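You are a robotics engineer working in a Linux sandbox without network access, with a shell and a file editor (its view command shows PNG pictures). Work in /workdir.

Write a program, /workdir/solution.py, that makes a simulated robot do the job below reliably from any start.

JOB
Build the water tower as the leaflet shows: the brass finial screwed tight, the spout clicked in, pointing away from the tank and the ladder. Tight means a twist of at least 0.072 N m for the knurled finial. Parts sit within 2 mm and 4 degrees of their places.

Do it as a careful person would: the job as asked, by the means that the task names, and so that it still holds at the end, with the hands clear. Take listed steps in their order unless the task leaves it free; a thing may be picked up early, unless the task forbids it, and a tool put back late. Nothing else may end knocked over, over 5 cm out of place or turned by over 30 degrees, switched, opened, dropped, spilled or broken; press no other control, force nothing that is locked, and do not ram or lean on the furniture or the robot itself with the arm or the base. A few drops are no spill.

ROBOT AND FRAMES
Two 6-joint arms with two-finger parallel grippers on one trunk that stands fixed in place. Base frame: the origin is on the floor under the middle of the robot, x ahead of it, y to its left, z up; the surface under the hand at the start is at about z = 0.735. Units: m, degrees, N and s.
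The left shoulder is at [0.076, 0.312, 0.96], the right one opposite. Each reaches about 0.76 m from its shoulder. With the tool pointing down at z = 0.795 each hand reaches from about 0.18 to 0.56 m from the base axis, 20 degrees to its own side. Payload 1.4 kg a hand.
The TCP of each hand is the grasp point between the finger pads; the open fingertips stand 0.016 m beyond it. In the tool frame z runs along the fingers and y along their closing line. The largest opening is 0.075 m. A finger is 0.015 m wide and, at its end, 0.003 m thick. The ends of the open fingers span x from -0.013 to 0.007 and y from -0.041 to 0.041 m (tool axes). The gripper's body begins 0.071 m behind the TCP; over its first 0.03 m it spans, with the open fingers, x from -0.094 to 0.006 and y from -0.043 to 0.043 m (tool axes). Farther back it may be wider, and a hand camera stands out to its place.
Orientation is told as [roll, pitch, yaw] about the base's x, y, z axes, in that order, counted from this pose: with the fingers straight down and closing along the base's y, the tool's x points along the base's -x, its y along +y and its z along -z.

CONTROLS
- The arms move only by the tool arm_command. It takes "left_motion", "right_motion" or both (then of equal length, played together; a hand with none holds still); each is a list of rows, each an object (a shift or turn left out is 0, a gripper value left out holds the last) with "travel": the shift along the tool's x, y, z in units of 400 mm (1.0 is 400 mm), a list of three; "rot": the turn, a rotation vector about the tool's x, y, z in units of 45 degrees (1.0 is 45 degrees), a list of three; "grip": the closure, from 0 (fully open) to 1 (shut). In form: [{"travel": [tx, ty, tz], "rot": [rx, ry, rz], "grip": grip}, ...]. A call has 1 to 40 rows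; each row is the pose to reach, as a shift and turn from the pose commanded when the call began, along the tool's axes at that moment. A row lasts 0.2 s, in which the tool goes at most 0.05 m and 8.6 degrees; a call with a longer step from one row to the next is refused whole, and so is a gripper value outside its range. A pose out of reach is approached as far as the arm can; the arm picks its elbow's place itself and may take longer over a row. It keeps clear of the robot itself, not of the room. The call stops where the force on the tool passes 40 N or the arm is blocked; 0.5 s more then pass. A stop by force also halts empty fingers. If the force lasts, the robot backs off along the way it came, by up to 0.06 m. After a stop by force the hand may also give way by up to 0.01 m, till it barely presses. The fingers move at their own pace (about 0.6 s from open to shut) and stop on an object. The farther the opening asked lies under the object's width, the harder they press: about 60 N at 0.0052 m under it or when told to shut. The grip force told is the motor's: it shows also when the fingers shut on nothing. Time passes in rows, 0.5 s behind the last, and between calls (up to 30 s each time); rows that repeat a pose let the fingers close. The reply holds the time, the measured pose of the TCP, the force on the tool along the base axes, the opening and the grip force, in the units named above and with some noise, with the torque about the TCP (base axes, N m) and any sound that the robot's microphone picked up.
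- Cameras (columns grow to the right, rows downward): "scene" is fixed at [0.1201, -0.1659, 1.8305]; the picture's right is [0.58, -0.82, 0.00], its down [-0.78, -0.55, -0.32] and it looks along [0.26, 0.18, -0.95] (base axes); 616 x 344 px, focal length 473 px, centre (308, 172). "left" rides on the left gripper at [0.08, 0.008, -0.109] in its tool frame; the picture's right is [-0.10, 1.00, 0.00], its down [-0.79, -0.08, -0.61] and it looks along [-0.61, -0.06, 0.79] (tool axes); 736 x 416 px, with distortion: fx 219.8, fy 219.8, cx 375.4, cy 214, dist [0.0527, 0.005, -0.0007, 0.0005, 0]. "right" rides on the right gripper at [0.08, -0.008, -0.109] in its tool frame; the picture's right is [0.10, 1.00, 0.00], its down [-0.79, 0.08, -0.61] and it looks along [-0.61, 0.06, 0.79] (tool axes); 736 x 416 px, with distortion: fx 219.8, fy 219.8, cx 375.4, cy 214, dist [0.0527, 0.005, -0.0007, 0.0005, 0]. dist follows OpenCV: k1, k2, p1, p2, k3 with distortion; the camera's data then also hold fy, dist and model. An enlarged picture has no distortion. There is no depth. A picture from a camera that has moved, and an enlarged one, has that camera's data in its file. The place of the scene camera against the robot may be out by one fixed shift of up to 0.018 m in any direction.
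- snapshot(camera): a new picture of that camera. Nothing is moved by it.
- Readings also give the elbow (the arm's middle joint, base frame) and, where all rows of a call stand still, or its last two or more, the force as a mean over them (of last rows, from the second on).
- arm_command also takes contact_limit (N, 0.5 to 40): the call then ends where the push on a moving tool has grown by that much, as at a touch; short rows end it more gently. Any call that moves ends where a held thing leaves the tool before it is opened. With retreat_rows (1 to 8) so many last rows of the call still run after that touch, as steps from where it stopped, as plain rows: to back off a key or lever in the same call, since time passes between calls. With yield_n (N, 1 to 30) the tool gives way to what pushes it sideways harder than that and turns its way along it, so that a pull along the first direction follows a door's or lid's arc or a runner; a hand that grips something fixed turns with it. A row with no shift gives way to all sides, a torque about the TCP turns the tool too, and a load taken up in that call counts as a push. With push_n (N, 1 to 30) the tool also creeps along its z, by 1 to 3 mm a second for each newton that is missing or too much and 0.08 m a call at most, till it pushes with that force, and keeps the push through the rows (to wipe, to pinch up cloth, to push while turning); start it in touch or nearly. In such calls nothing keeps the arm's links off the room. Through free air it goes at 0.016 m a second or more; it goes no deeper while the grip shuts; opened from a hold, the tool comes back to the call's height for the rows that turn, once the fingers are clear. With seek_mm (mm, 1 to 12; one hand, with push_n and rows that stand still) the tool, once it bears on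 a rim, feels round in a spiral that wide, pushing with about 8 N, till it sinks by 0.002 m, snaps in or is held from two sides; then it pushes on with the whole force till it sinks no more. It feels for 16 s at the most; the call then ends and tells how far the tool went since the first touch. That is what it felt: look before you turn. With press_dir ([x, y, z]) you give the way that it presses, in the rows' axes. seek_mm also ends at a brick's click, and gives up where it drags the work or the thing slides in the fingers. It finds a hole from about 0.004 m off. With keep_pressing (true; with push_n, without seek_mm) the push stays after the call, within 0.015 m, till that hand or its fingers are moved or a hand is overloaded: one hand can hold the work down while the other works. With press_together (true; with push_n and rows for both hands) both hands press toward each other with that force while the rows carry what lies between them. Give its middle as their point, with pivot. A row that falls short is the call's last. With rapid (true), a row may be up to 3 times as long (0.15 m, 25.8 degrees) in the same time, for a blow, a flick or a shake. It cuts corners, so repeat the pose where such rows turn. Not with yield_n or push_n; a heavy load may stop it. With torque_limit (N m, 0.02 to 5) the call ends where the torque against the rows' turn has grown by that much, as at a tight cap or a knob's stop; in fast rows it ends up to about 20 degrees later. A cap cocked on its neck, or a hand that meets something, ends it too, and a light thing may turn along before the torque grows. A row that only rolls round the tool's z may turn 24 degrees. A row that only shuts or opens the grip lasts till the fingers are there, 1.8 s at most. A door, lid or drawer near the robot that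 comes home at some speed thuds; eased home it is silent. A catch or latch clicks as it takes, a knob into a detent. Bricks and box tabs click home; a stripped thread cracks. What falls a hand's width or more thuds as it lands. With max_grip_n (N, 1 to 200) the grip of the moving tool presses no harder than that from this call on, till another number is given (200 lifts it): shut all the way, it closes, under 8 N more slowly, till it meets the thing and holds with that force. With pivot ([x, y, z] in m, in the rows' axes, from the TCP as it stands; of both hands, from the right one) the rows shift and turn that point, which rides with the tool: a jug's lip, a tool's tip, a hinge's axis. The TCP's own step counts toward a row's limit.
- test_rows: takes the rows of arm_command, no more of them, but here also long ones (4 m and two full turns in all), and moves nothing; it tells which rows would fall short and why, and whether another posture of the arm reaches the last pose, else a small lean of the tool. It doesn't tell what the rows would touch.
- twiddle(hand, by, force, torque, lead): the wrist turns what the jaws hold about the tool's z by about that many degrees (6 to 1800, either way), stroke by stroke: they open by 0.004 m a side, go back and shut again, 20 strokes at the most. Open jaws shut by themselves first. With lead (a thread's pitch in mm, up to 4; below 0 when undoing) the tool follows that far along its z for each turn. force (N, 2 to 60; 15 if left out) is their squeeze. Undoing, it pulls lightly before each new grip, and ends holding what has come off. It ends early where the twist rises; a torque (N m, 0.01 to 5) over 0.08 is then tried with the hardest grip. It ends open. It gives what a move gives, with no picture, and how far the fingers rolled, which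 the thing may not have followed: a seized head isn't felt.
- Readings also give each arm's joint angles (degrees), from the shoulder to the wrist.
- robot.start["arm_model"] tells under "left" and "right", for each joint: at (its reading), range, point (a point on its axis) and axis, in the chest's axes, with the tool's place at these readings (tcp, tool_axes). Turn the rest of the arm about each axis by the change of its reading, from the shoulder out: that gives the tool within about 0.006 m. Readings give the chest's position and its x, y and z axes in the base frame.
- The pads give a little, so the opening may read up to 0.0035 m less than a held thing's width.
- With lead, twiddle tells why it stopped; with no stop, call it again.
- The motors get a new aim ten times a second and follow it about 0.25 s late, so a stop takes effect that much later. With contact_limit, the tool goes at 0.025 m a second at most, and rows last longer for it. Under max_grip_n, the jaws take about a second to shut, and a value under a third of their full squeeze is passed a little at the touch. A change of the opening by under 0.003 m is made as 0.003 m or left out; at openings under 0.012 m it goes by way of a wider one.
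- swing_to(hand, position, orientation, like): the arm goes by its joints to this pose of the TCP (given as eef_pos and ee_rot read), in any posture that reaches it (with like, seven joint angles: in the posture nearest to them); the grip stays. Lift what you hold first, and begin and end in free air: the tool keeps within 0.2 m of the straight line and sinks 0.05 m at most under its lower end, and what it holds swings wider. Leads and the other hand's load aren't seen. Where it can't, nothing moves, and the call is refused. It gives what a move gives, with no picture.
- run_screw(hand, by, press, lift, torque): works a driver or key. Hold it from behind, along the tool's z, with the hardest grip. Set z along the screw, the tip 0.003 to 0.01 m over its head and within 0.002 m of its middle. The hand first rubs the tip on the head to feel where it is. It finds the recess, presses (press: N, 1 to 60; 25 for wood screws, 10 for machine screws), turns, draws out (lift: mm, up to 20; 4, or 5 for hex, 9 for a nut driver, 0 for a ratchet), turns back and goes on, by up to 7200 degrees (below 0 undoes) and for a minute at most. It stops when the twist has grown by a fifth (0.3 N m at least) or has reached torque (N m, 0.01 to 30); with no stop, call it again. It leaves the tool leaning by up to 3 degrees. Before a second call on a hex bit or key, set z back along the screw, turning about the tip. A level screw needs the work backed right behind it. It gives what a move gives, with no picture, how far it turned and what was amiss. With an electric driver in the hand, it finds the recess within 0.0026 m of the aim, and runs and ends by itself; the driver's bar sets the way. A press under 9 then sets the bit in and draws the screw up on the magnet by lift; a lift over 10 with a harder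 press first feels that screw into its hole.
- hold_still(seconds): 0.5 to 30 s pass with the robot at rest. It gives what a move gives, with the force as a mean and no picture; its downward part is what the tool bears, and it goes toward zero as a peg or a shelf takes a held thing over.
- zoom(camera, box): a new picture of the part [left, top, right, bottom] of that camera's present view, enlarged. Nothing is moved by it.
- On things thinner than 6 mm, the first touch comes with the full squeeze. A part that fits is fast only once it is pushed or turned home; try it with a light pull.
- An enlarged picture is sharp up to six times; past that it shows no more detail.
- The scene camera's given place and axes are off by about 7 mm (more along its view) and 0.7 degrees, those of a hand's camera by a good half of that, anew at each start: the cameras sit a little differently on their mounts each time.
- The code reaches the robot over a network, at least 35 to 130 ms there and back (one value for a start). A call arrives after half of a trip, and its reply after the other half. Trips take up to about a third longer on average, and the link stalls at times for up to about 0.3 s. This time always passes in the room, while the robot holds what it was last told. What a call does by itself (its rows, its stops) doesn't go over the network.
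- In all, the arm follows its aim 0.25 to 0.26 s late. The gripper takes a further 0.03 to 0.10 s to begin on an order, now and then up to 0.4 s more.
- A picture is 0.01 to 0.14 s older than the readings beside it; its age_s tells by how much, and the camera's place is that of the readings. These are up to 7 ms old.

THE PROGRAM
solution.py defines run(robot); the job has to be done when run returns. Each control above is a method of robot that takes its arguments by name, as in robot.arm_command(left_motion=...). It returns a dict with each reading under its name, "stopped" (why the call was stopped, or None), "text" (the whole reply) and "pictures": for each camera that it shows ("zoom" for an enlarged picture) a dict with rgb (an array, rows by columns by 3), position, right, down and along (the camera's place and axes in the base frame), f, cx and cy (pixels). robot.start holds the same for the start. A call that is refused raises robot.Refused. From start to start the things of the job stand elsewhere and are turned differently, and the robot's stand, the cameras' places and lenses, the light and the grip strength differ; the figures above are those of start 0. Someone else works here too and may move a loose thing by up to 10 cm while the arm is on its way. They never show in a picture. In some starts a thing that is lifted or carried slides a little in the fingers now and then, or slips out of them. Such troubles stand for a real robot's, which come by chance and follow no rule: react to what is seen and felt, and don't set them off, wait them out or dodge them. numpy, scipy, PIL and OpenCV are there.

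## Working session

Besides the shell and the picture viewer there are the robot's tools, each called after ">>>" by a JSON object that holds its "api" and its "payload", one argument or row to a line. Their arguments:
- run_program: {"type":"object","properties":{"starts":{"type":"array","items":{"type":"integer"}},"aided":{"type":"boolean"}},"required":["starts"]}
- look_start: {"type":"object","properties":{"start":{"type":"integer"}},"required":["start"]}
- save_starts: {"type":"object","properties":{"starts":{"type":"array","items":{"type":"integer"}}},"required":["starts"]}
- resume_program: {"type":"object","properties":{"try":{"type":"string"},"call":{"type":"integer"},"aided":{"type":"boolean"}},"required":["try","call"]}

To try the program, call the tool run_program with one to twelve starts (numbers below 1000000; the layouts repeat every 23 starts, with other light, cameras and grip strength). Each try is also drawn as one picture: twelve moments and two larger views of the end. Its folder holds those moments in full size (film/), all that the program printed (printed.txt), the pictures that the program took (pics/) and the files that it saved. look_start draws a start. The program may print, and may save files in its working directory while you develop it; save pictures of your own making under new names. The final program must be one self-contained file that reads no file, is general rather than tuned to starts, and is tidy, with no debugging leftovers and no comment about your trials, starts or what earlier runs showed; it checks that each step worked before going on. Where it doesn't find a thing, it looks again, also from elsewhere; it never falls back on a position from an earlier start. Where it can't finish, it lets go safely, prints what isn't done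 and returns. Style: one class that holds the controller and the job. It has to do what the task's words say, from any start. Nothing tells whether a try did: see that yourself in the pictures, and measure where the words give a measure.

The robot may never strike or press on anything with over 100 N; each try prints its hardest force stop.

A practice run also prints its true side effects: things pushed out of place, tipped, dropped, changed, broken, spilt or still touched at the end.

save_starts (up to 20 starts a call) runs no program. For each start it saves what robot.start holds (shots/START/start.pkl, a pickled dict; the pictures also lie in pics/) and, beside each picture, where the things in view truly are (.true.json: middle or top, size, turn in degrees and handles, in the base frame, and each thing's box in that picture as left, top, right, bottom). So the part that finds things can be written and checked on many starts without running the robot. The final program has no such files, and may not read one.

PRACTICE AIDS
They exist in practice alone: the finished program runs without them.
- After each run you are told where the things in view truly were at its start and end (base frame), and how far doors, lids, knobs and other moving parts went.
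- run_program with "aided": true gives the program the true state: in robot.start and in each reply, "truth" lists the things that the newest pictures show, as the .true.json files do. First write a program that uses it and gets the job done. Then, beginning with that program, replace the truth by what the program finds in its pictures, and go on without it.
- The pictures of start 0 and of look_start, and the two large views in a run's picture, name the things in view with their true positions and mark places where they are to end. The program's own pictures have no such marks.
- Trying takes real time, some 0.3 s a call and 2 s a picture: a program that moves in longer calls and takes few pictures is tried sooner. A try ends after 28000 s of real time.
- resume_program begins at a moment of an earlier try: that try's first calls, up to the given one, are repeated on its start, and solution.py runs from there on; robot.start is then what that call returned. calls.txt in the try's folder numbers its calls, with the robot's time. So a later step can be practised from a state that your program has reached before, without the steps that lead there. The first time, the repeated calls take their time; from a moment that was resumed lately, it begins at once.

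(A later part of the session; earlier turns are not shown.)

```bash
cd /workdir && cat src/h2_look.py src/h3_plan.py
```

```text
    # ------------------------------------------------------------ looking

    def picture(self, hand, points=None):
        """A picture from the hand's camera: all of its view, or enlarged round these points."""
        if points is None:
            return lens(self.robot.snapshot(camera=hand.name)["pictures"][hand.name])
        optics = hand.optics
        pixels = project(optics, carry(inv(self.tool(hand) @ hand.mount), points)).clip(0, optics.size)
        half = optics.size / 2 * np.clip(((np.ptp(pixels, axis=0) + 16) / optics.size).max(), 1 / 5, 0.8)
        centre = np.clip((pixels.min(0) + pixels.max(0)) / 2, half, optics.size - half)
        box = [float(edge) for edge in np.r_[centre - half, centre + half]]
        return lens(self.robot.zoom(camera=hand.name, box=box)["pictures"]["zoom"])

    @staticmethod
    def hand_things(tool, width, margin):
        return [(FINGERS[s], tool @ shift(y=s * width / 2), margin) for s in (-1, 1)] + [(PALM, tool, 4 * MM)]

    def blockers(self, without=(), margin=1 * MM):
        """What may hide things from a camera, apart from the base and the parts named."""
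        things = [(LEAFLET, BOARD_FRAME, 2 * MM)]
        poses = {id(part): part.pose for part in self.parts}
        for hand in self.hands.values():
            things += self.hand_things(self.tool(hand), hand.width, margin)
            poses.update({id(hand.part): self.held_pose(hand)} if hand.part else {})
        for part in without:
            poses[id(part)] = None
        return things + [(part.kind.body, poses[id(part)], margin if part.fitted or self.holder(part) else 3 * MM)
                         for part in self.parts if poses[id(part)] is not None]

    def fit_mount(self, hand):
        """Measures where the camera sits on the hand by the open fingers."""
        fingers = [(FINGERS[s], shift(y=s * hand.width / 2)) for s in (-1, 1)]
        close = self.picture(hand, carry(self.tool(hand), [(0, s * 0.055, z) for s in (-1, 1) for z in (0.03, -0.02)]))
        views = [(view, hand.mount) for view in (self.picture(hand), close)]
        found = fit(views, fingers, hand.mount[:3, 3], spread(4, 0.3))
        if found.share > 0.6:
            hand.mount = inv(found.motion) @ hand.mount
        return found.share > 0.6

    def landmarks(self, bodies, parts):
        """These fixed shapes and fitted parts as things to fit, and what may hide them."""
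        return [(body, BOARD_FRAME) for body in bodies] + [(p.kind.body, p.pose) for p in parts], self.blockers(parts)

    def look(self, hand, focus=None, wide=True):
        """Takes pictures and corrects the hand's pose by the tower, the holders and the board in them."""
        views = ([self.picture(hand)] if wide else []) + ([] if focus is None else [self.picture(hand, focus)])
        eye = self.tool(hand) @ hand.mount
        rates = flaw_rates(hand.links, hand.flaws, self.stand, hand.q, hand.mount)[1][0]
        cov = rates @ hand.doubt @ rates.T + spread(0.8, 0.15)
        marks, blockers = self.landmarks((BASE, FITTINGS, BOARD), [part for part in self.parts if part.fitted])
        if self.alarmed:
            marks, blockers = marks[1:3], self.blockers() + [(BASE, self.base, 0.0)]
        found = fit([(view, eye) for view in views], marks, eye[:3, 3], cov, blockers, tries=20)
        if found.share > 0.6 and found.count > 30:
            seen = inv(found.motion) @ eye
            if wide:
                hand.sightings.append((hand.q, seen, np.linalg.inv(found.info + np.linalg.inv(spread(40, 8)))))
                hand.flaws, hand.doubt = calibrate(hand.links, hand.flaws, self.stand, hand.mount, hand.sightings)
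            hand.drift, hand.sure = np.eye(4), True
            hand.drift = seen @ inv(self.tool(hand) @ hand.mount)
        eye = self.tool(hand) @ hand.mount
        if wide and hand.tint is None:
            hand.tint = board_tint(views[0], eye)
        return [(view, eye) for view in views]

    def register(self, hand, focus, at_tower):
        """Takes a close picture and places the hand by the tower or the holders in it.

        Gives the picture with its camera's pose, and the doubt left about the hand, as a step about the tool.
        """
        view, eye, centre = self.picture(hand, focus), self.tool(hand) @ hand.mount, self.tool(hand)[:3, 3]
        marks, blockers = self.landmarks([BASE if at_tower else FITTINGS], [p for p in self.parts if p.fitted and at_tower])
        about = lever(centre - focus.mean(0))
        cov = about @ spread(0.9, (0.25, 0.25, 0.45)) @ about.T
        found = fit([(view, eye)], marks, centre, cov, blockers)
        if at_tower and found.share < self.poorest and found.count > 60 and not self.alarmed:
            self.alarmed = True
            raise RuntimeError("the tower does not look as it should")
        if found.share < 0.55 or found.count < 25:
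            return (view, eye), cov
        hand.drift, hand.sure = inv(found.motion) @ hand.drift, True
        return (view, self.tool(hand) @ hand.mount), found.cov

    def refit(self, part, views, cov, guess=None):
        """Corrects a resting part's pose from these pictures, and tells whether it is there."""
        guess = part.pose if guess is None else guess
        found = fit_part(views, part.kind, guess, cov, self.blockers([part]) + FIXTURES)
        if found.share > 0.55 and found.count > 20:
            part.pose = least_spun(part.kind, found.pose, guess)
        return found.share > 0.55 and found.count > 20

    def take_best(self, part, fits):
        best = max((found for found in fits if found.count > 40), key=lambda found: found.score, default=None)
        if best and best.share > 0.65:
            part.pose = settled(part.kind, best.pose)

    def identify(self, hand, part, view, eye):
        """Looks closer at the seat, if the part was last there, and at each patch of its colour in the picture."""
        known, seat = self.blockers([part], 3 * MM) + [(BASE, BOARD_FRAME, 2 * MM)], self.seat_of(part)
        if part.last_pose is not None and np.linalg.norm((part.last_pose - seat)[:2, 3]) < 8 * MM:
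            guesses = [seat] + [shift(*seat[:2, 3], z) @ pose(part.last_pose[:3, :3]) for z in part.mouths if z < 0.15]
            close = self.picture(hand, self.around(part, seat))
            self.take_best(part, [fit_part([(close, eye)], part.kind, frame, spread(1.5, (2, 2, 4)),
                                           self.blockers([part]) + FIXTURES) for frame in guesses])
        known += [(FITTINGS, BOARD_FRAME, 2 * MM)]
        size, anywhere = np.linalg.norm(np.ptp(part.kind.body.corners, axis=0)), part.moves > 0
        for spot, _ in sorted(colour_spots(view, eye, hand.tint, part.kind, known, anywhere), key=lambda s: s[1])[:3]:
            if part.pose is None:
                close = self.picture(hand, spot + 0.8 * size * np.vstack([np.eye(3), -np.eye(3)]))
                frames = likely_poses(close, eye, hand.tint, part.kind, spot, known, anywhere)
                # A part that has fallen may lean on something.
                for doubt, tries in [(spread((3, 3, 1), (1.5, 1.5, 6)), 3)] + [(spread(3, 7), 8)] * anywhere:
                    fits = [fit_part([(close, eye)], part.kind, f, doubt, known, tries) for f in frames if part.pose is None]
                    self.take_best(part, [found for found in fits if np.linalg.norm(found.step[:3]) < 15 * MM
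                                          and not sunk(part.kind, found.pose)])

    def search(self, parts, scatter):
        """Looks from one place after another, each strayed from by this many millimetres, until the parts are found."""
        vantages = VANTAGES
        for near in [part.last_pose[:2, 3] / MM for part in parts if part.last_pose is not None][:1]:
            vantages = sorted([("left" if near[1] > 0 else "right", near, turn, 10) for turn in (-25, 35)] + VANTAGES,
                              key=lambda vantage: np.linalg.norm(vantage[1] - near))
        for name, point, turn, tilt in vantages:
            hand, missing = self.hands[name], [part for part in parts if part.pose is None]
            stray = self.rng.normal(0, scatter, 3)
            if missing and self.face(hand, np.r_[point + stray[:2], 0] * MM, turn + stray[2] / 2, tilt, 0.28, 0.13):
                (view, eye), = self.look(hand)
                for part in sorted(missing, key=lambda p: -len(p.kind.skin)):
                    self.identify(hand, part, view, eye)

    def survey(self):
        """Calibrates each camera and arm against the board, then finds the loose parts."""
        for hand in self.hands.values():
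            self.set_jaws(hand, WIDEST)
        for hand in self.hands.values():
            side, mounted = (1 if hand.name == "left" else -1), False
            for point, turn, tilt in SIGHTINGS:
                if len(hand.sightings) > 3 and mounted and hand.tint is not None:
                    break
                if self.face(hand, np.array([point[0], side * point[1], 0]) * MM, side * turn, tilt, 0.33, 0.215):
                    mounted = mounted or self.fit_mount(hand)
                    self.look(hand, BASE.corners[:8])
            if len(hand.sightings) < 3 or hand.tint is None:
                raise RuntimeError(f"the {hand.name} camera does not find the board")
        self.search(self.parts, 0)
    # ------------------------------------------------------------ planning grasps

    def stations(self, part, relays):
        """Where the part may be taken from or put: its seat first, then its present place, then free places."""
        def station(frame, cost=0.0):
            mouths = [6 * MM] if holder_of(part.kind, frame) is not None else []
            return SimpleNamespace(pose=frame, rise=16 * MM, cost=cost, mouths=mouths, seat=False)
        rise = part.mouths[0] - part.seat[2, 3] + 9 * MM
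        out = [SimpleNamespace(pose=self.seat_of(part), rise=rise, cost=0.0, mouths=part.mouths, seat=True), station(part.pose)]
        if not relays:
            return out
        points = self.obstacles(None, part)[0]
        for rest in part.kind.rests:
            upright = rest[2, 2] > 0.9
            if upright and part.kind.name == "spout":
                out += [station(shift(*np.multiply(SPOUT_HOLDER, MM)) @ spin(EZ, yaw)) for yaw in (0, 90, 180, 270)]
            elif upright or part.pose[2, 2] < 0.7 or part.kind.name == "spout":
                yaws = range(0, 360 // part.kind.symmetry, 15) if upright else range(0, 360, 30)
                out += [station(frame, 0.012 / free) for frame, free in free_places(points, part.kind, rest, yaws)]
        return out

    def seat_of(self, part):
        if part.kind.name == "spout":
            deck = self.named("deck")
            return deck.pose @ inv(deck.seat) @ part.seat
        return part.seat

    def started(self, part):
        """Whether the part is already on the rod or in the mouth of its seat."""
        hand = self.holder(part)
        frame = self.held_pose(hand) if hand else part.pose
        error = gap(frame, least_spun(part.kind, self.seat_of(part), frame))
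        return (on_rod(frame) if on_rod(part.seat) else np.linalg.norm(error[:2]) < 3 * MM
                and frame[2, 3] < part.mouths[0] + 1 * MM and np.linalg.norm(error[3:]) < 12 * DEG)

    def named(self, name):
        return next(part for part in self.parts if part.kind.name == name)

    def station_cost(self, hand, part, station, tool, width, obstacles, slack):
        """The cost of working at a station with this tool pose, by the room for hand and joints and the camera's view."""
        raised = shift(z=station.rise) @ tool
        free = [tool, backed_off(tool, 15 * MM), backed_off(tool, HOVER)]
        loaded = between(tool, raised, 22 * MM) + [backed_off(raised, standoff(station))]
        q = self.joints(hand, free + loaded)
        room = joint_room(hand.links, q).min()
        if room < 1 + 3 * slack:
            return np.inf
        # How close the fingers may come to the board and the table has been weighed with the grasp.
        points, walls = obstacles[0], [w + (0, 0, 0, 6 * MM) for w in obstacles[1][:2]] + obstacles[1][2:]
        around = np.vstack([points, carry(station.pose, part.kind.skin)]), walls
        least, clear = (0.2 + slack) * MM, 1.0
        for gap_ in itertools.chain(self.clearances(hand, hand_solid(opening_for(width)), q[:3], around),
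                                    self.clearances(hand, hand_solid(width), q[3:], (points, walls))):
            clear = min(clear, gap_)
            if clear < least:
                return np.inf
        things = [(p.kind.body, p.pose, 3 * MM) for p in self.loose_things(part) if not station.seat]
        unseen = max(hidden(around[0][len(points)::4], (t @ hand.mount)[:3, 3], things).mean() for t in free[::2])
        return 1.5 * np.exp(-room / 8) + 2 * np.exp(-clear / (1.5 * MM)) + 8 * max(unseen - 0.25, 0)

    def plan(self, part, relays=False):
        """The next place to take the part from or put it, on the cheapest chain of grasps to its seat, if any."""
        part_kind, hands = part.kind, list(self.hands.values())
        holder, started = self.holder(part), self.started(part)
        tools, widths, costs = part_kind.grasps, part_kind.widths, part_kind.costs
        if holder:
            tools, widths, costs = np.vstack([tools, [inv(holder.hold)]]), np.r_[widths, holder.span], np.r_[costs, 0]
        stations, obstacles = self.stations(part, relays), self.obstacles(None, part)
        nodes = grasp_nodes(stations, part_kind.twins, tools, widths)
        count = len(nodes.grasp)
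        place, grasp, frames = (np.concatenate([column] * 2) for column in (nodes.place, nodes.grasp, nodes.tools))
        mode = grasp + len(tools) * (np.arange(2 * count) >= count)
        room = np.concatenate([joint_room(hand.links, self.joints(hand, nodes.tools)) for hand in hands])
        cost = np.tile(nodes.cost, 2) + 1.5 * np.exp(-room / 8)
        held = len(tools) * (1 + hands.index(holder)) - 1 if holder else -1
        keep = (room > 1) & ~((place == 1) & bool(holder)) & ((grasp < len(part_kind.grasps)) | (mode == held))
        place, grasp, mode, frames, cost = (column[keep] for column in (place, grasp, mode, frames, cost))
        checked = np.zeros(len(cost), bool)
        while True:
            chain_, total = cheapest_chain(place, mode, cost, np.tile(costs, 2) + REGRASP_COST, len(stations), held)
            if not relays and not started and total > 2 * REGRASP_COST + 1:
                return self.plan(part, relays=True)
            if not chain_:
                return None
            if checked[chain_].all():
                n = chain_[0]
                return hands[mode[n] // len(tools)], stations[place[n]], frames[n], widths[grasp[n]]
            for n in chain_:
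                if not checked[n]:
                    checked[n] = True
                    cost[n] += self.station_cost(hands[mode[n] // len(tools)], part, stations[place[n]], frames[n],
                                                 widths[grasp[n]], obstacles, 0.0 if mode[n] == held else 1.0)
```

```bash
cd /workdir && cat src/h4_handle.py src/h5_fasten.py
```

```text
    # ------------------------------------------------------------ taking and putting

    @staticmethod
    def around(part, frame, *more):
        """Points that a close picture of the part at this pose should take in."""
        corners = carry(frame, part.kind.box.corners)
        return np.vstack([corners + 8 * MM * sign * axis for sign in (-1, 1) for axis in np.eye(3)] + list(more))

    def find_again(self, hand, part):
        """Finds a part that is not where it was expected, first from where the hand is."""
        part.last_pose, part.pose = part.pose, None
        (view, eye), = self.look(hand)
        self.identify(hand, part, view, eye)
        self.find(part)

    def find(self, part):
        self.search([part], 20)
        if part.pose is None:
            raise RuntimeError(f"the {part.kind.name} is not to be seen")
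        self.judge(part)

    def judge(self, part):
        """Notes whether the part is seated; the finial and the spout are judged by the twist and the click instead."""
        error = gap(part.pose, least_spun(part.kind, self.seat_of(part), part.pose))
        seated = np.linalg.norm(error[:3]) < 1.8 * MM and np.linalg.norm(error[3:]) < 3 * DEG
        part.fitted = seated and part.kind.name not in ("finial", "spout")

    def trim(self, hand, tool, within):
        """Corrects the aim until the tool itself, which trails it, is at this pose."""
        for gain in (0.9, 0.7, 0.6, 0.6):
            error = gap(self.tool(hand), tool)
            if np.linalg.norm(error[:3] * (1, 1, 0.7)) < within and np.linalg.norm(error[3:]) < 0.8 * DEG:
                break
            self.glide(hand, [nudge(self.aimed(hand), gain * error)], 3 * MM)

    def approach(self, hand, part, tool, width):
        """The opening that passes the part and its neighbours best, and how far off the fingers are clear of it."""
        own, others = carry(part.pose, part.kind.skin), self.obstacles(hand, part)[0]
        way = [backed_off(tool, distance) for distance in np.linspace(0, HOVER, 4)]

        def risk(opening):
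            solid = hand_solid(opening)
            return sum(np.exp(-min(point_clearance(solid, t, points) for t in way) / (2 * MM)) for points in (own, others))

        hover = HOVER
        while (hover < 75 * MM and point_clearance(hand_solid(0), backed_off(tool, hover), own) < 10 * MM
               and joint_room(hand.links, self.joints(hand, backed_off(tool, hover + 10 * MM)))[0] > 3):
            hover += 10 * MM
        return min((opening_for(width + extra * MM) for extra in (0, 4, 8, 13)), key=risk), hover

    def pick(self, hand, part, station, tool, width):
        """Takes the part; gives up, to plan anew, if it proves to be elsewhere."""
        grasp, planned = inv(part.pose) @ tool, part.pose
        self.park(self.other(hand))
        opening, hover = self.approach(hand, part, tool, width)
        self.ready_jaws(hand, opening)
        self.go(hand, backed_off(tool, hover))
        guess, doubt = at_rest(part.kind, part.pose)
        if not self.refit(part, self.look(hand, self.around(part, part.pose))[-1:], doubt, guess):
            return self.find_again(hand, part)
        moved_by = gap(planned, part.pose)
        if np.linalg.norm(moved_by[:3]) > 4 * MM or np.linalg.norm(moved_by[3:]) > 5 * DEG:
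            return
        tool = part.pose @ grasp
        self.trim(hand, backed_off(tool, hover - 4 * MM), 2 * MM)
        self.glide(hand, [backed_off(tool, 15 * MM)], 7 * MM)
        self.glide(hand, [shift(z=1 * MM) @ tool], 4 * MM)
        views = self.look(hand, self.around(part, part.pose), wide=False)
        if not self.refit(part, views, spread((0.8, 0.8, 0.4), (0.3, 0.3, 1.5))):
            self.glide(hand, [backed_off(tool, hover)])
            return self.find_again(hand, part)
        self.trim(hand, part.pose @ grasp, 0.9 * MM)
        tool = self.tool(hand)
        self.set_jaws(hand, 0.0)
        if not width - 3.5 * MM < hand.width < width + 2 * MM:
            self.set_jaws(hand, opening)
            self.glide(hand, [backed_off(tool, hover)])
            return self.find_again(hand, part)
        # The pads square and centre the part; only its place along them depends on where the tool came to rest.
        hand.part, hand.span = part, width
        hand.hold = nudge(inv(grasp), gap(inv(grasp), inv(tool) @ part.pose) * (1, 0, 1, 0, 1, 0))
        if not self.started(part):
            raised = shift(z=station.rise) @ self.aimed(hand)
            self.glide(hand, [raised], 4 * MM)
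            self.check_hold(hand, self.look(hand, self.around(part, self.held_pose(hand)), wide=False)[-1])
            self.glide(hand, [backed_off(raised, standoff(station))])

    def check_hold(self, hand, view, always=False):
        """Sees in the hand's own picture whether the part has slid in the fingers; gives the doubt that is left."""
        part, tool = hand.part, self.tool(hand)
        axes = np.kron(np.eye(2), tool[:3, :3])
        found = fit([view], [(part.kind.body, self.held_pose(hand))], tool[:3, 3], spread((3, 0.4, 3), (0.3, 6, 0.3), tool[:3, :3]),
                    self.blockers([part]) + FIXTURES, 320, 8)
        if found.share < 0.55 or found.count < 15:
            return spread((1.5, 0.3, 1.5), (0.02, 3, 0.02), tool[:3, :3])
        sliding = axes @ np.diag([1, 1, 1, 0, 1, 0]) @ axes.T
        step = sliding @ found.step
        doubt = 2 * sliding @ found.cov @ sliding + spread(0.25, (0.02, 0.6, 0.02), tool[:3, :3])
        if always or step @ np.linalg.solve(doubt, step) > 16:
            hand.hold = inv(tool) @ nudge(tool, step) @ hand.hold
        return doubt

    def watch(self, worker, frames, at_tower):
        """Posts the free hand's camera beside the work, where the arms leave room for it."""
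        hand = self.other(worker)
        if hand.width < WIDEST - 4 * MM:
            self.ready_jaws(hand, WIDEST)
        for end in itertools.islice(self.posts(worker, frames), 0, 15, 3):
            way = self.route(hand, end)
            if way:
                self.travel(hand, way)
                self.look(hand)
                if at_tower:
                    self.register(hand, BASE.corners, at_tower)
                if hand.sure:
                    return
        self.park(hand)

    def measure(self, hand, target, at_tower):
        """Measures the held part against its target with the hand's own camera and the one that watches."""
        part, watcher = hand.part, self.other(hand)
        focus = self.around(part, self.held_pose(hand), carry(target, part.kind.box.corners * (1.5, 1.5, 0)) - 22 * MM * EZ)
        view, hand_doubt = self.register(hand, focus, at_tower)
        hand_doubt = block_diag(hand_doubt[:3, :3], np.zeros((3, 3)))
        doubt = hand_doubt + self.check_hold(hand, view, always=not watcher.parked)
        if not watcher.parked:
            view, _ = self.register(watcher, focus, at_tower)
            frame, centre = self.held_pose(hand), pose(None, self.tool(hand)[:3, 3])
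            found = fit([view], [(part.kind.body, frame)], centre[:3, 3], doubt,
                        self.blockers([part]) + FIXTURES, 320, 6)
            if found.share > 0.5 and found.count > 20:
                hand.drift = nudge(centre, hand_doubt @ np.linalg.solve(doubt, found.step)) @ inv(centre) @ hand.drift
                hand.hold = inv(self.tool(hand)) @ found.motion @ frame

    def steer(self, hand, target, at_tower):
        """Brings the held part to the target pose by sight."""
        for _ in range(3):
            self.measure(hand, target, at_tower)
            target = least_spun(hand.part.kind, target, self.held_pose(hand))
            error = gap(self.held_pose(hand), target)
            self.trim(hand, target @ inv(hand.hold), 0.55 * MM)
            if np.linalg.norm(error[:3]) < 2.5 * MM and np.linalg.norm(error[3:]) < 1.5 * DEG:
                break
        return target

    def lower(self, hand, height, step=1.5 * MM):
        """Aims the held part's foot straight down, or up, at this height, and tells how far above that it stays."""
        aim = self.aimed(hand)
        self.glide(hand, [shift(z=height - (aim @ hand.hold)[2, 3]) @ aim], step)
        return self.held_pose(hand)[2, 3] - height

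    def has_sunk(self, hand, mouth):
        """Whether the held part's foot, aimed well below the mouth, has gone through it and not slid in the fingers."""
        part, hold, height = hand.part, hand.hold, self.held_pose(hand)[2, 3]
        if height > mouth - 3 * MM:
            return False
        self.glide(hand, [self.tool(hand)])
        tool = self.tool(hand)
        self.check_hold(hand, (self.picture(hand, self.around(part, tool @ hold)), tool @ hand.mount))
        return height + (tool @ (hand.hold - hold))[2, 3] < mouth - 3 * MM

    def bear(self, hand, path, step=1.2 * MM):
        """Moves the held part through (pose, force) pairs, aiming past each as far as the joints give to that force."""
        frames, forces = (np.array(column, float) for column in zip(*path))
        q = self.joints(hand, frames @ inv(hand.hold))
        tools, points, axes = forward(hand.links, q)
        levers = np.cross(axes, (tools @ hand.hold)[:, None, :3, 3] - points)
        self.glide(hand, self.tools(hand, q + np.einsum("njk,nk->nj", levers, forces) / STIFFNESS), step)

    def jiggle(self, hand):
        """Rubs the held part to and fro, bearing lightly on what has stopped it; tells whether it has then dropped."""
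        height, aim = self.held_pose(hand)[2, 3], self.aimed(hand)
        aim = shift(z=height - 4.5 * MM - (aim @ hand.hold)[2, 3]) @ aim
        petals = [2.2 * MM * np.sin(2 * t) * np.array([np.cos(t), np.sin(t)]) for t in np.linspace(0, 2 * np.pi, 25)]
        self.glide(hand, [shift(*aside) @ aim for aside in petals])
        return self.held_pose(hand)[2, 3] < height - 2 * MM

    def slide_down(self, hand, target, height):
        """Threads the held part down the rod in short stages, easing it where it catches; gives the target as spun."""
        level = min((ROD_TOP + 6) * MM, self.held_pose(hand)[2, 3] + 3 * MM)
        for attempt in range(7):
            self.lower(hand, level, 3 * MM)
            aside = self.rng.normal(0, 0.7 * MM, 2) * (attempt > 2)
            self.steer(hand, shift(*aside, level - target[2, 3]) @ target, True)
            target = least_spun(hand.part.kind, target, self.held_pose(hand))
            while level > height:
                stage, before = (4.5 if level > (ROD_TOP - 20) * MM else 9) * MM, self.held_pose(hand)[2, 3]
                level = max(level - stage, height)
                caught = self.lower(hand, level, 3 * MM) > 3.5 * MM and before - self.held_pose(hand)[2, 3] < 0.45 * stage
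                if caught and not self.jiggle(hand):
                    break
            else:
                return target
            level = self.held_pose(hand)[2, 3] + 7 * MM
        raise RuntimeError(f"the {hand.part.kind.name} does not slide down the rod")

    def leans(self, hand, target, most):
        """The foot's four corners, nearest to the wrist first, each with how far the part can lean toward it."""
        corners = carry(pose(target[:3, :3]), list(itertools.product((1, -1), (1, -1), (0,))))
        stem = [moved(p, hand.hold) for p in hand.part.kind.body.pieces if p.corners[:, 2].min() > 11 * MM]
        solid, obstacles, options = hand_solid(hand.width, stem), self.obstacles(hand), most * np.array([1, 0.75, 0.5])
        for corner in corners[np.argsort(corners @ self.tool(hand)[:3, 2])]:
            q = self.joints(hand, [tipped(target, corner, lean, 0.5, 4) @ inv(hand.hold) for lean in options])
            fine = [lean for lean, end in zip(options, q) if joint_room(hand.links, end[None])[0] > 1
                    and next(self.clearances(hand, solid, end[None], obstacles)) > 0]
            yield corner, fine[0] if fine else 0.35 * most

    def slide_in(self, hand, rim, corner, lean, back, push=0.6, side=2.5, press=3.2):
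        """Leans a square foot, slides its lowest corner into that corner of the socket, and rights it."""
        down = -press * EZ
        self.bear(hand, [(tipped(rim, corner, lean, -back, 3), 0 * EZ), (tipped(rim, corner, lean, -back, 0), down),
                         (tipped(rim, corner, lean, -back / 2, 0), down + side * corner),
                         (tipped(rim, corner, lean, push, -0.7), down + side * corner),
                         (tipped(rim, corner, lean / 2, push / 2, -2), down + side / 2 * corner),
                         (tipped(rim, corner, 0, 0, -4), down)])

    def plug_in(self, hand, target, mouth, at_tower):
        """Works a square foot into its socket, by one corner after another."""
        rim = shift(z=mouth - target[2, 3]) @ target
        corners = list(self.leans(hand, target, 1.2))[::-1] if on_rod(target) else list(self.leans(hand, target, 4.0))
        for corner, lean in (corners + corners[:2]) * 2:
            self.lower(hand, mouth + 5 * MM, 4 * MM)
            self.steer(hand, shift(z=5 * MM) @ rim, at_tower)
            self.slide_in(hand, rim, corner, lean, 1.0 if on_rod(target) else 2.4)
            if self.snapped(hand.part) or self.has_sunk(hand, mouth):
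                return
        raise RuntimeError(f"the {hand.part.kind.name} does not go into its socket")

    def onto_pins(self, hand, target, mouth):
        """Lowers the deck over the legs' pins, stirring it where it bears on them."""
        rim = shift(z=mouth - target[2, 3]) @ target
        for radius, twist in ((0, 0), (1, 1.5), (1.5, 3), (2, 4)):
            self.lower(hand, mouth + 5 * MM, 4 * MM)
            self.steer(hand, shift(z=5 * MM) @ rim, True)
            stir = [shift(radius * MM * np.cos(t), radius * MM * np.sin(t), -3.5 * MM) @ rim @ spin(EZ, twist * np.sin(2 * t))
                    for t in np.linspace(0, 2 * np.pi, 13) if radius]
            path = [shift(z=-3 * MM) @ rim] + stir + [shift(z=-8 * MM) @ rim]
            self.glide(hand, [frame @ inv(hand.hold) for frame in path], 1.2 * MM)
            if self.has_sunk(hand, mouth):
                return
        raise RuntimeError("the deck does not go onto the legs")

    def enter(self, hand, station, target):
        """Brings the held part through each mouth on the way to its place; gives the pose that it is to be left in."""
        name = hand.part.kind.name
        if name == "finial":
            return self.start_thread(hand)
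        if on_rod(target):
            target = self.slide_down(hand, target, (target[2, 3] if len(station.mouths) == 1 else station.mouths[1]) + 5 * MM)
        if name == "deck":
            self.onto_pins(hand, target, station.mouths[-1])
        elif name not in ("tank", "roof"):
            self.plug_in(hand, target, station.mouths[-1], station.seat)
        if name == "spout" and station.seat:
            self.click_home(hand, target)
        return target

    def put(self, hand, part, station, tool):
        """Carries the held part to the station and sets it down; gives up, to plan anew, if it has slid on the way."""
        target, hold = tool @ hand.hold, hand.hold
        self.go(hand, backed_off(shift(z=station.rise) @ tool, standoff(station)))
        self.check_hold(hand, self.look(hand, self.around(part, self.held_pose(hand)))[-1])
        slid, self.clicked = gap(hold, hand.hold), False
        if np.linalg.norm(slid[:3]) < 4 * MM and np.linalg.norm(slid[3:]) < 5 * DEG:
            self.set_down(hand, part, station, target)

    def put_back(self, hand):
        self.put(hand, hand.part, self.stations(hand.part, False)[1], hand.part.pose @ inv(hand.hold))

    def set_down(self, hand, part, station, target):
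        """Works the held part into its place at the station, lets go and looks at it."""
        if len(station.mouths):
            self.watch(hand, [shift(z=station.mouths[0] + 3 * MM - target[2, 3]) @ target, target], station.seat)
        if not self.started(part):
            self.glide(hand, [shift(z=station.rise) @ target @ inv(hand.hold)])
        if len(station.mouths):
            target = self.enter(hand, station, target)
        else:
            self.lower(hand, target[2, 3] + 4 * MM, 4 * MM)
            self.steer(hand, shift(z=3 * MM) @ target, False)
        self.lower(hand, target[2, 3] - 1.5 * MM)
        self.release(hand, target)
        if not part.fitted:
            self.inspect(hand, part, station.seat)

    def release(self, hand, frame):
        hand.part.fitted = self.snapped(hand.part)
        hand.part.pose, hand.part, tool = frame, None, self.tool(hand)
        self.set_jaws(hand, opening_for(hand.span))
        self.glide(hand, [backed_off(tool, 15 * MM)], 5 * MM)
        self.glide(hand, [backed_off(tool, HOVER)])

    def inspect(self, hand, part, at_tower):
        """Sees where the part has come to rest, and whether that is its seat."""
        focus = self.around(part, part.pose, carry(part.pose, part.kind.box.corners * (1.5, 1.5, 0)) - 22 * MM * EZ)
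        views = [self.register(h, focus, at_tower)[0] for h in self.hands.values() if not h.parked]
        choices = [views] + [[view] for view in views if len(views) > 1]
        if any(self.refit(part, some, spread((1.5, 1.5, 3), (2, 2, 3))) for some in choices):
            self.judge(part)
        else:
            self.find_again(hand, part)
    # ------------------------------------------------------------ screwing and clicking

    def free_turn(self, hand, tool, width, obstacles):
        """Tool poses along the longest clockwise stroke about the rod that the arm can make from this one."""
        tools = np.array([spin(EZ, -degrees) @ tool for degrees in np.arange(0, STROKE, 3.9)])
        q = self.joints(hand, tools)
        fine = (joint_room(hand.links, q) > 5) & (np.abs(np.diff(q, axis=0, prepend=q[:1])).max(1) < 9 * DEG)
        q = q[:np.argmin(np.r_[fine, False])]
        rooms = self.clearances(hand, hand_solid(width), q, obstacles) if len(q) else ()
        return tools[:len(list(itertools.takewhile(lambda room: room > 0, rooms)))]

    def start_thread(self, hand):
        """Sets the finial on the rod's tip and gives it its first turn."""
        part = hand.part
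        for attempt in range(8):
            aside = self.rng.normal(0, 0.5 * MM, 2) * (attempt > 1)
            self.lower(hand, (ROD_TOP + 4) * MM)
            target = self.steer(hand, shift(*aside, (ROD_TOP + 3) * MM), True)
            self.lower(hand, (THREAD_START - 3) * MM)
            self.measure(hand, target, True)
            foot = self.held_pose(hand)[:3, 3] / MM
            if foot[2] < THREAD_START + 1 and np.linalg.norm(foot[:2]) < 1.5:
                stroke = self.free_turn(hand, self.aimed(hand), hand.width, self.obstacles(hand, part))
                if len(stroke) > 1:
                    self.glide(hand, stroke[1:16])
                return shift(z=THREAD_START * MM)
        raise RuntimeError("the finial does not go onto the rod")

    def plan_stroke(self, part):
        """The hand that can turn the finial farthest in one stroke, and its poses for a finial at height zero."""
        obstacles, found = self.obstacles(None, part), []
        for hand, tilt, azimuth in itertools.product(self.hands.values(), (30, 40, 50), range(-10, 130, 10)):
            grasp = shift(z=9 * MM) @ leaning(azimuth, tilt) @ shift(1 * MM, 0, -11.5 * MM)
            tools = self.free_turn(hand, part.pose @ inv(pose(part.pose[:3, :3])) @ grasp, opening_for(17 * MM), obstacles)
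            if len(tools) > 12:
                room = joint_room(hand.links, self.joints(hand, tools)).min()
                found.append((len(tools) + min(room, 20) / 3 - tilt / 10, hand, grasp, len(tools)))
        if not found:
            raise RuntimeError("no room to turn the finial")
        _, hand, grasp, count = max(found, key=lambda row: row[0])
        return hand, np.array([spin(EZ, -3.9 * k) @ grasp for k in range(count)])

    def see_finial(self, hand, part):
        """The finial's height on the rod."""
        roof = self.named("roof")
        view, _ = self.register(hand, self.around(part, part.pose, self.around(roof, roof.pose)), True)
        if not self.refit(part, [view], spread((0.7, 0.7, 1.5), (1, 1, 0.1))) or not on_rod(part.pose):
            raise RuntimeError("the finial is not seen on the rod")
        return part.pose[2, 3]

    def stroke(self, hand, tools, squeeze):
        """Grips the finial, turns it along these poses and goes back; gives the turn made before the twist rose."""
        self.trim(hand, tools[0], 0.7 * MM)
        self.set_jaws(hand, 0.0, squeeze)
        if abs(hand.width - 14.5 * MM) > 2 * MM:
            raise RuntimeError("the fingers miss the finial")
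        stopped = self.glide(hand, shift(z=-1.2 * MM) @ tools[1:], torque_limit=TWIST)["stopped"]
        row = np.argmin([np.linalg.norm(gap(self.tool(hand), tool)[3:]) for tool in tools])
        self.set_jaws(hand, opening_for(17 * MM))
        self.glide(hand, tools[row::-1])
        return 3.9 * row if stopped else None

    def screw(self, part):
        """Turns the finial down the rod, stroke by stroke, until it is home and resists the twist asked for."""
        hand, tools = self.plan_stroke(part)
        hand.span = 17 * MM
        self.park(self.other(hand))
        self.ready_jaws(hand, opening_for(hand.span))
        self.go(hand, backed_off(shift(z=part.pose[2, 3]) @ tools[0], HOVER))
        self.look(hand, BASE.corners)
        self.glide(hand, [shift(z=self.see_finial(hand, part)) @ tools[0]], 5 * MM)
        heights, tight = [], 0
        while tight < 2:
            heights.append(self.see_finial(hand, part))
            idle = sum(height < heights[-1] + 0.3 * MM for height in heights)
            if idle > 9:
                raise RuntimeError("the finial does not come tight")
            turn = self.stroke(hand, shift(z=heights[-1]) @ tools, 30.0 if idle < 5 else 60.0)
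            tight += turn is not None and heights[-1] < part.seat[2, 3] + 1 * MM
        part.pose, part.fitted = shift(z=heights[-1]), True
        self.glide(hand, [backed_off(self.tool(hand), HOVER)])

    def snapped(self, part):
        """Whether this is the spout, and it has been heard to click into its pocket."""
        return self.clicked and part.kind.name == "spout" and self.held_pose(self.holder(part))[2, 3] > 50 * MM

    def click_home(self, hand, target):
        """Presses the spout into its pocket, harder and harder, until it clicks."""
        self.set_jaws(hand, 0.0, 60.0)
        for force in range(6, 44, 4):
            if self.clicked:
                break
            self.bear(hand, [(target, -force * EZ)], 1.5 * MM)
        self.bear(hand, [(target, 0 * EZ)], 3 * MM)
```

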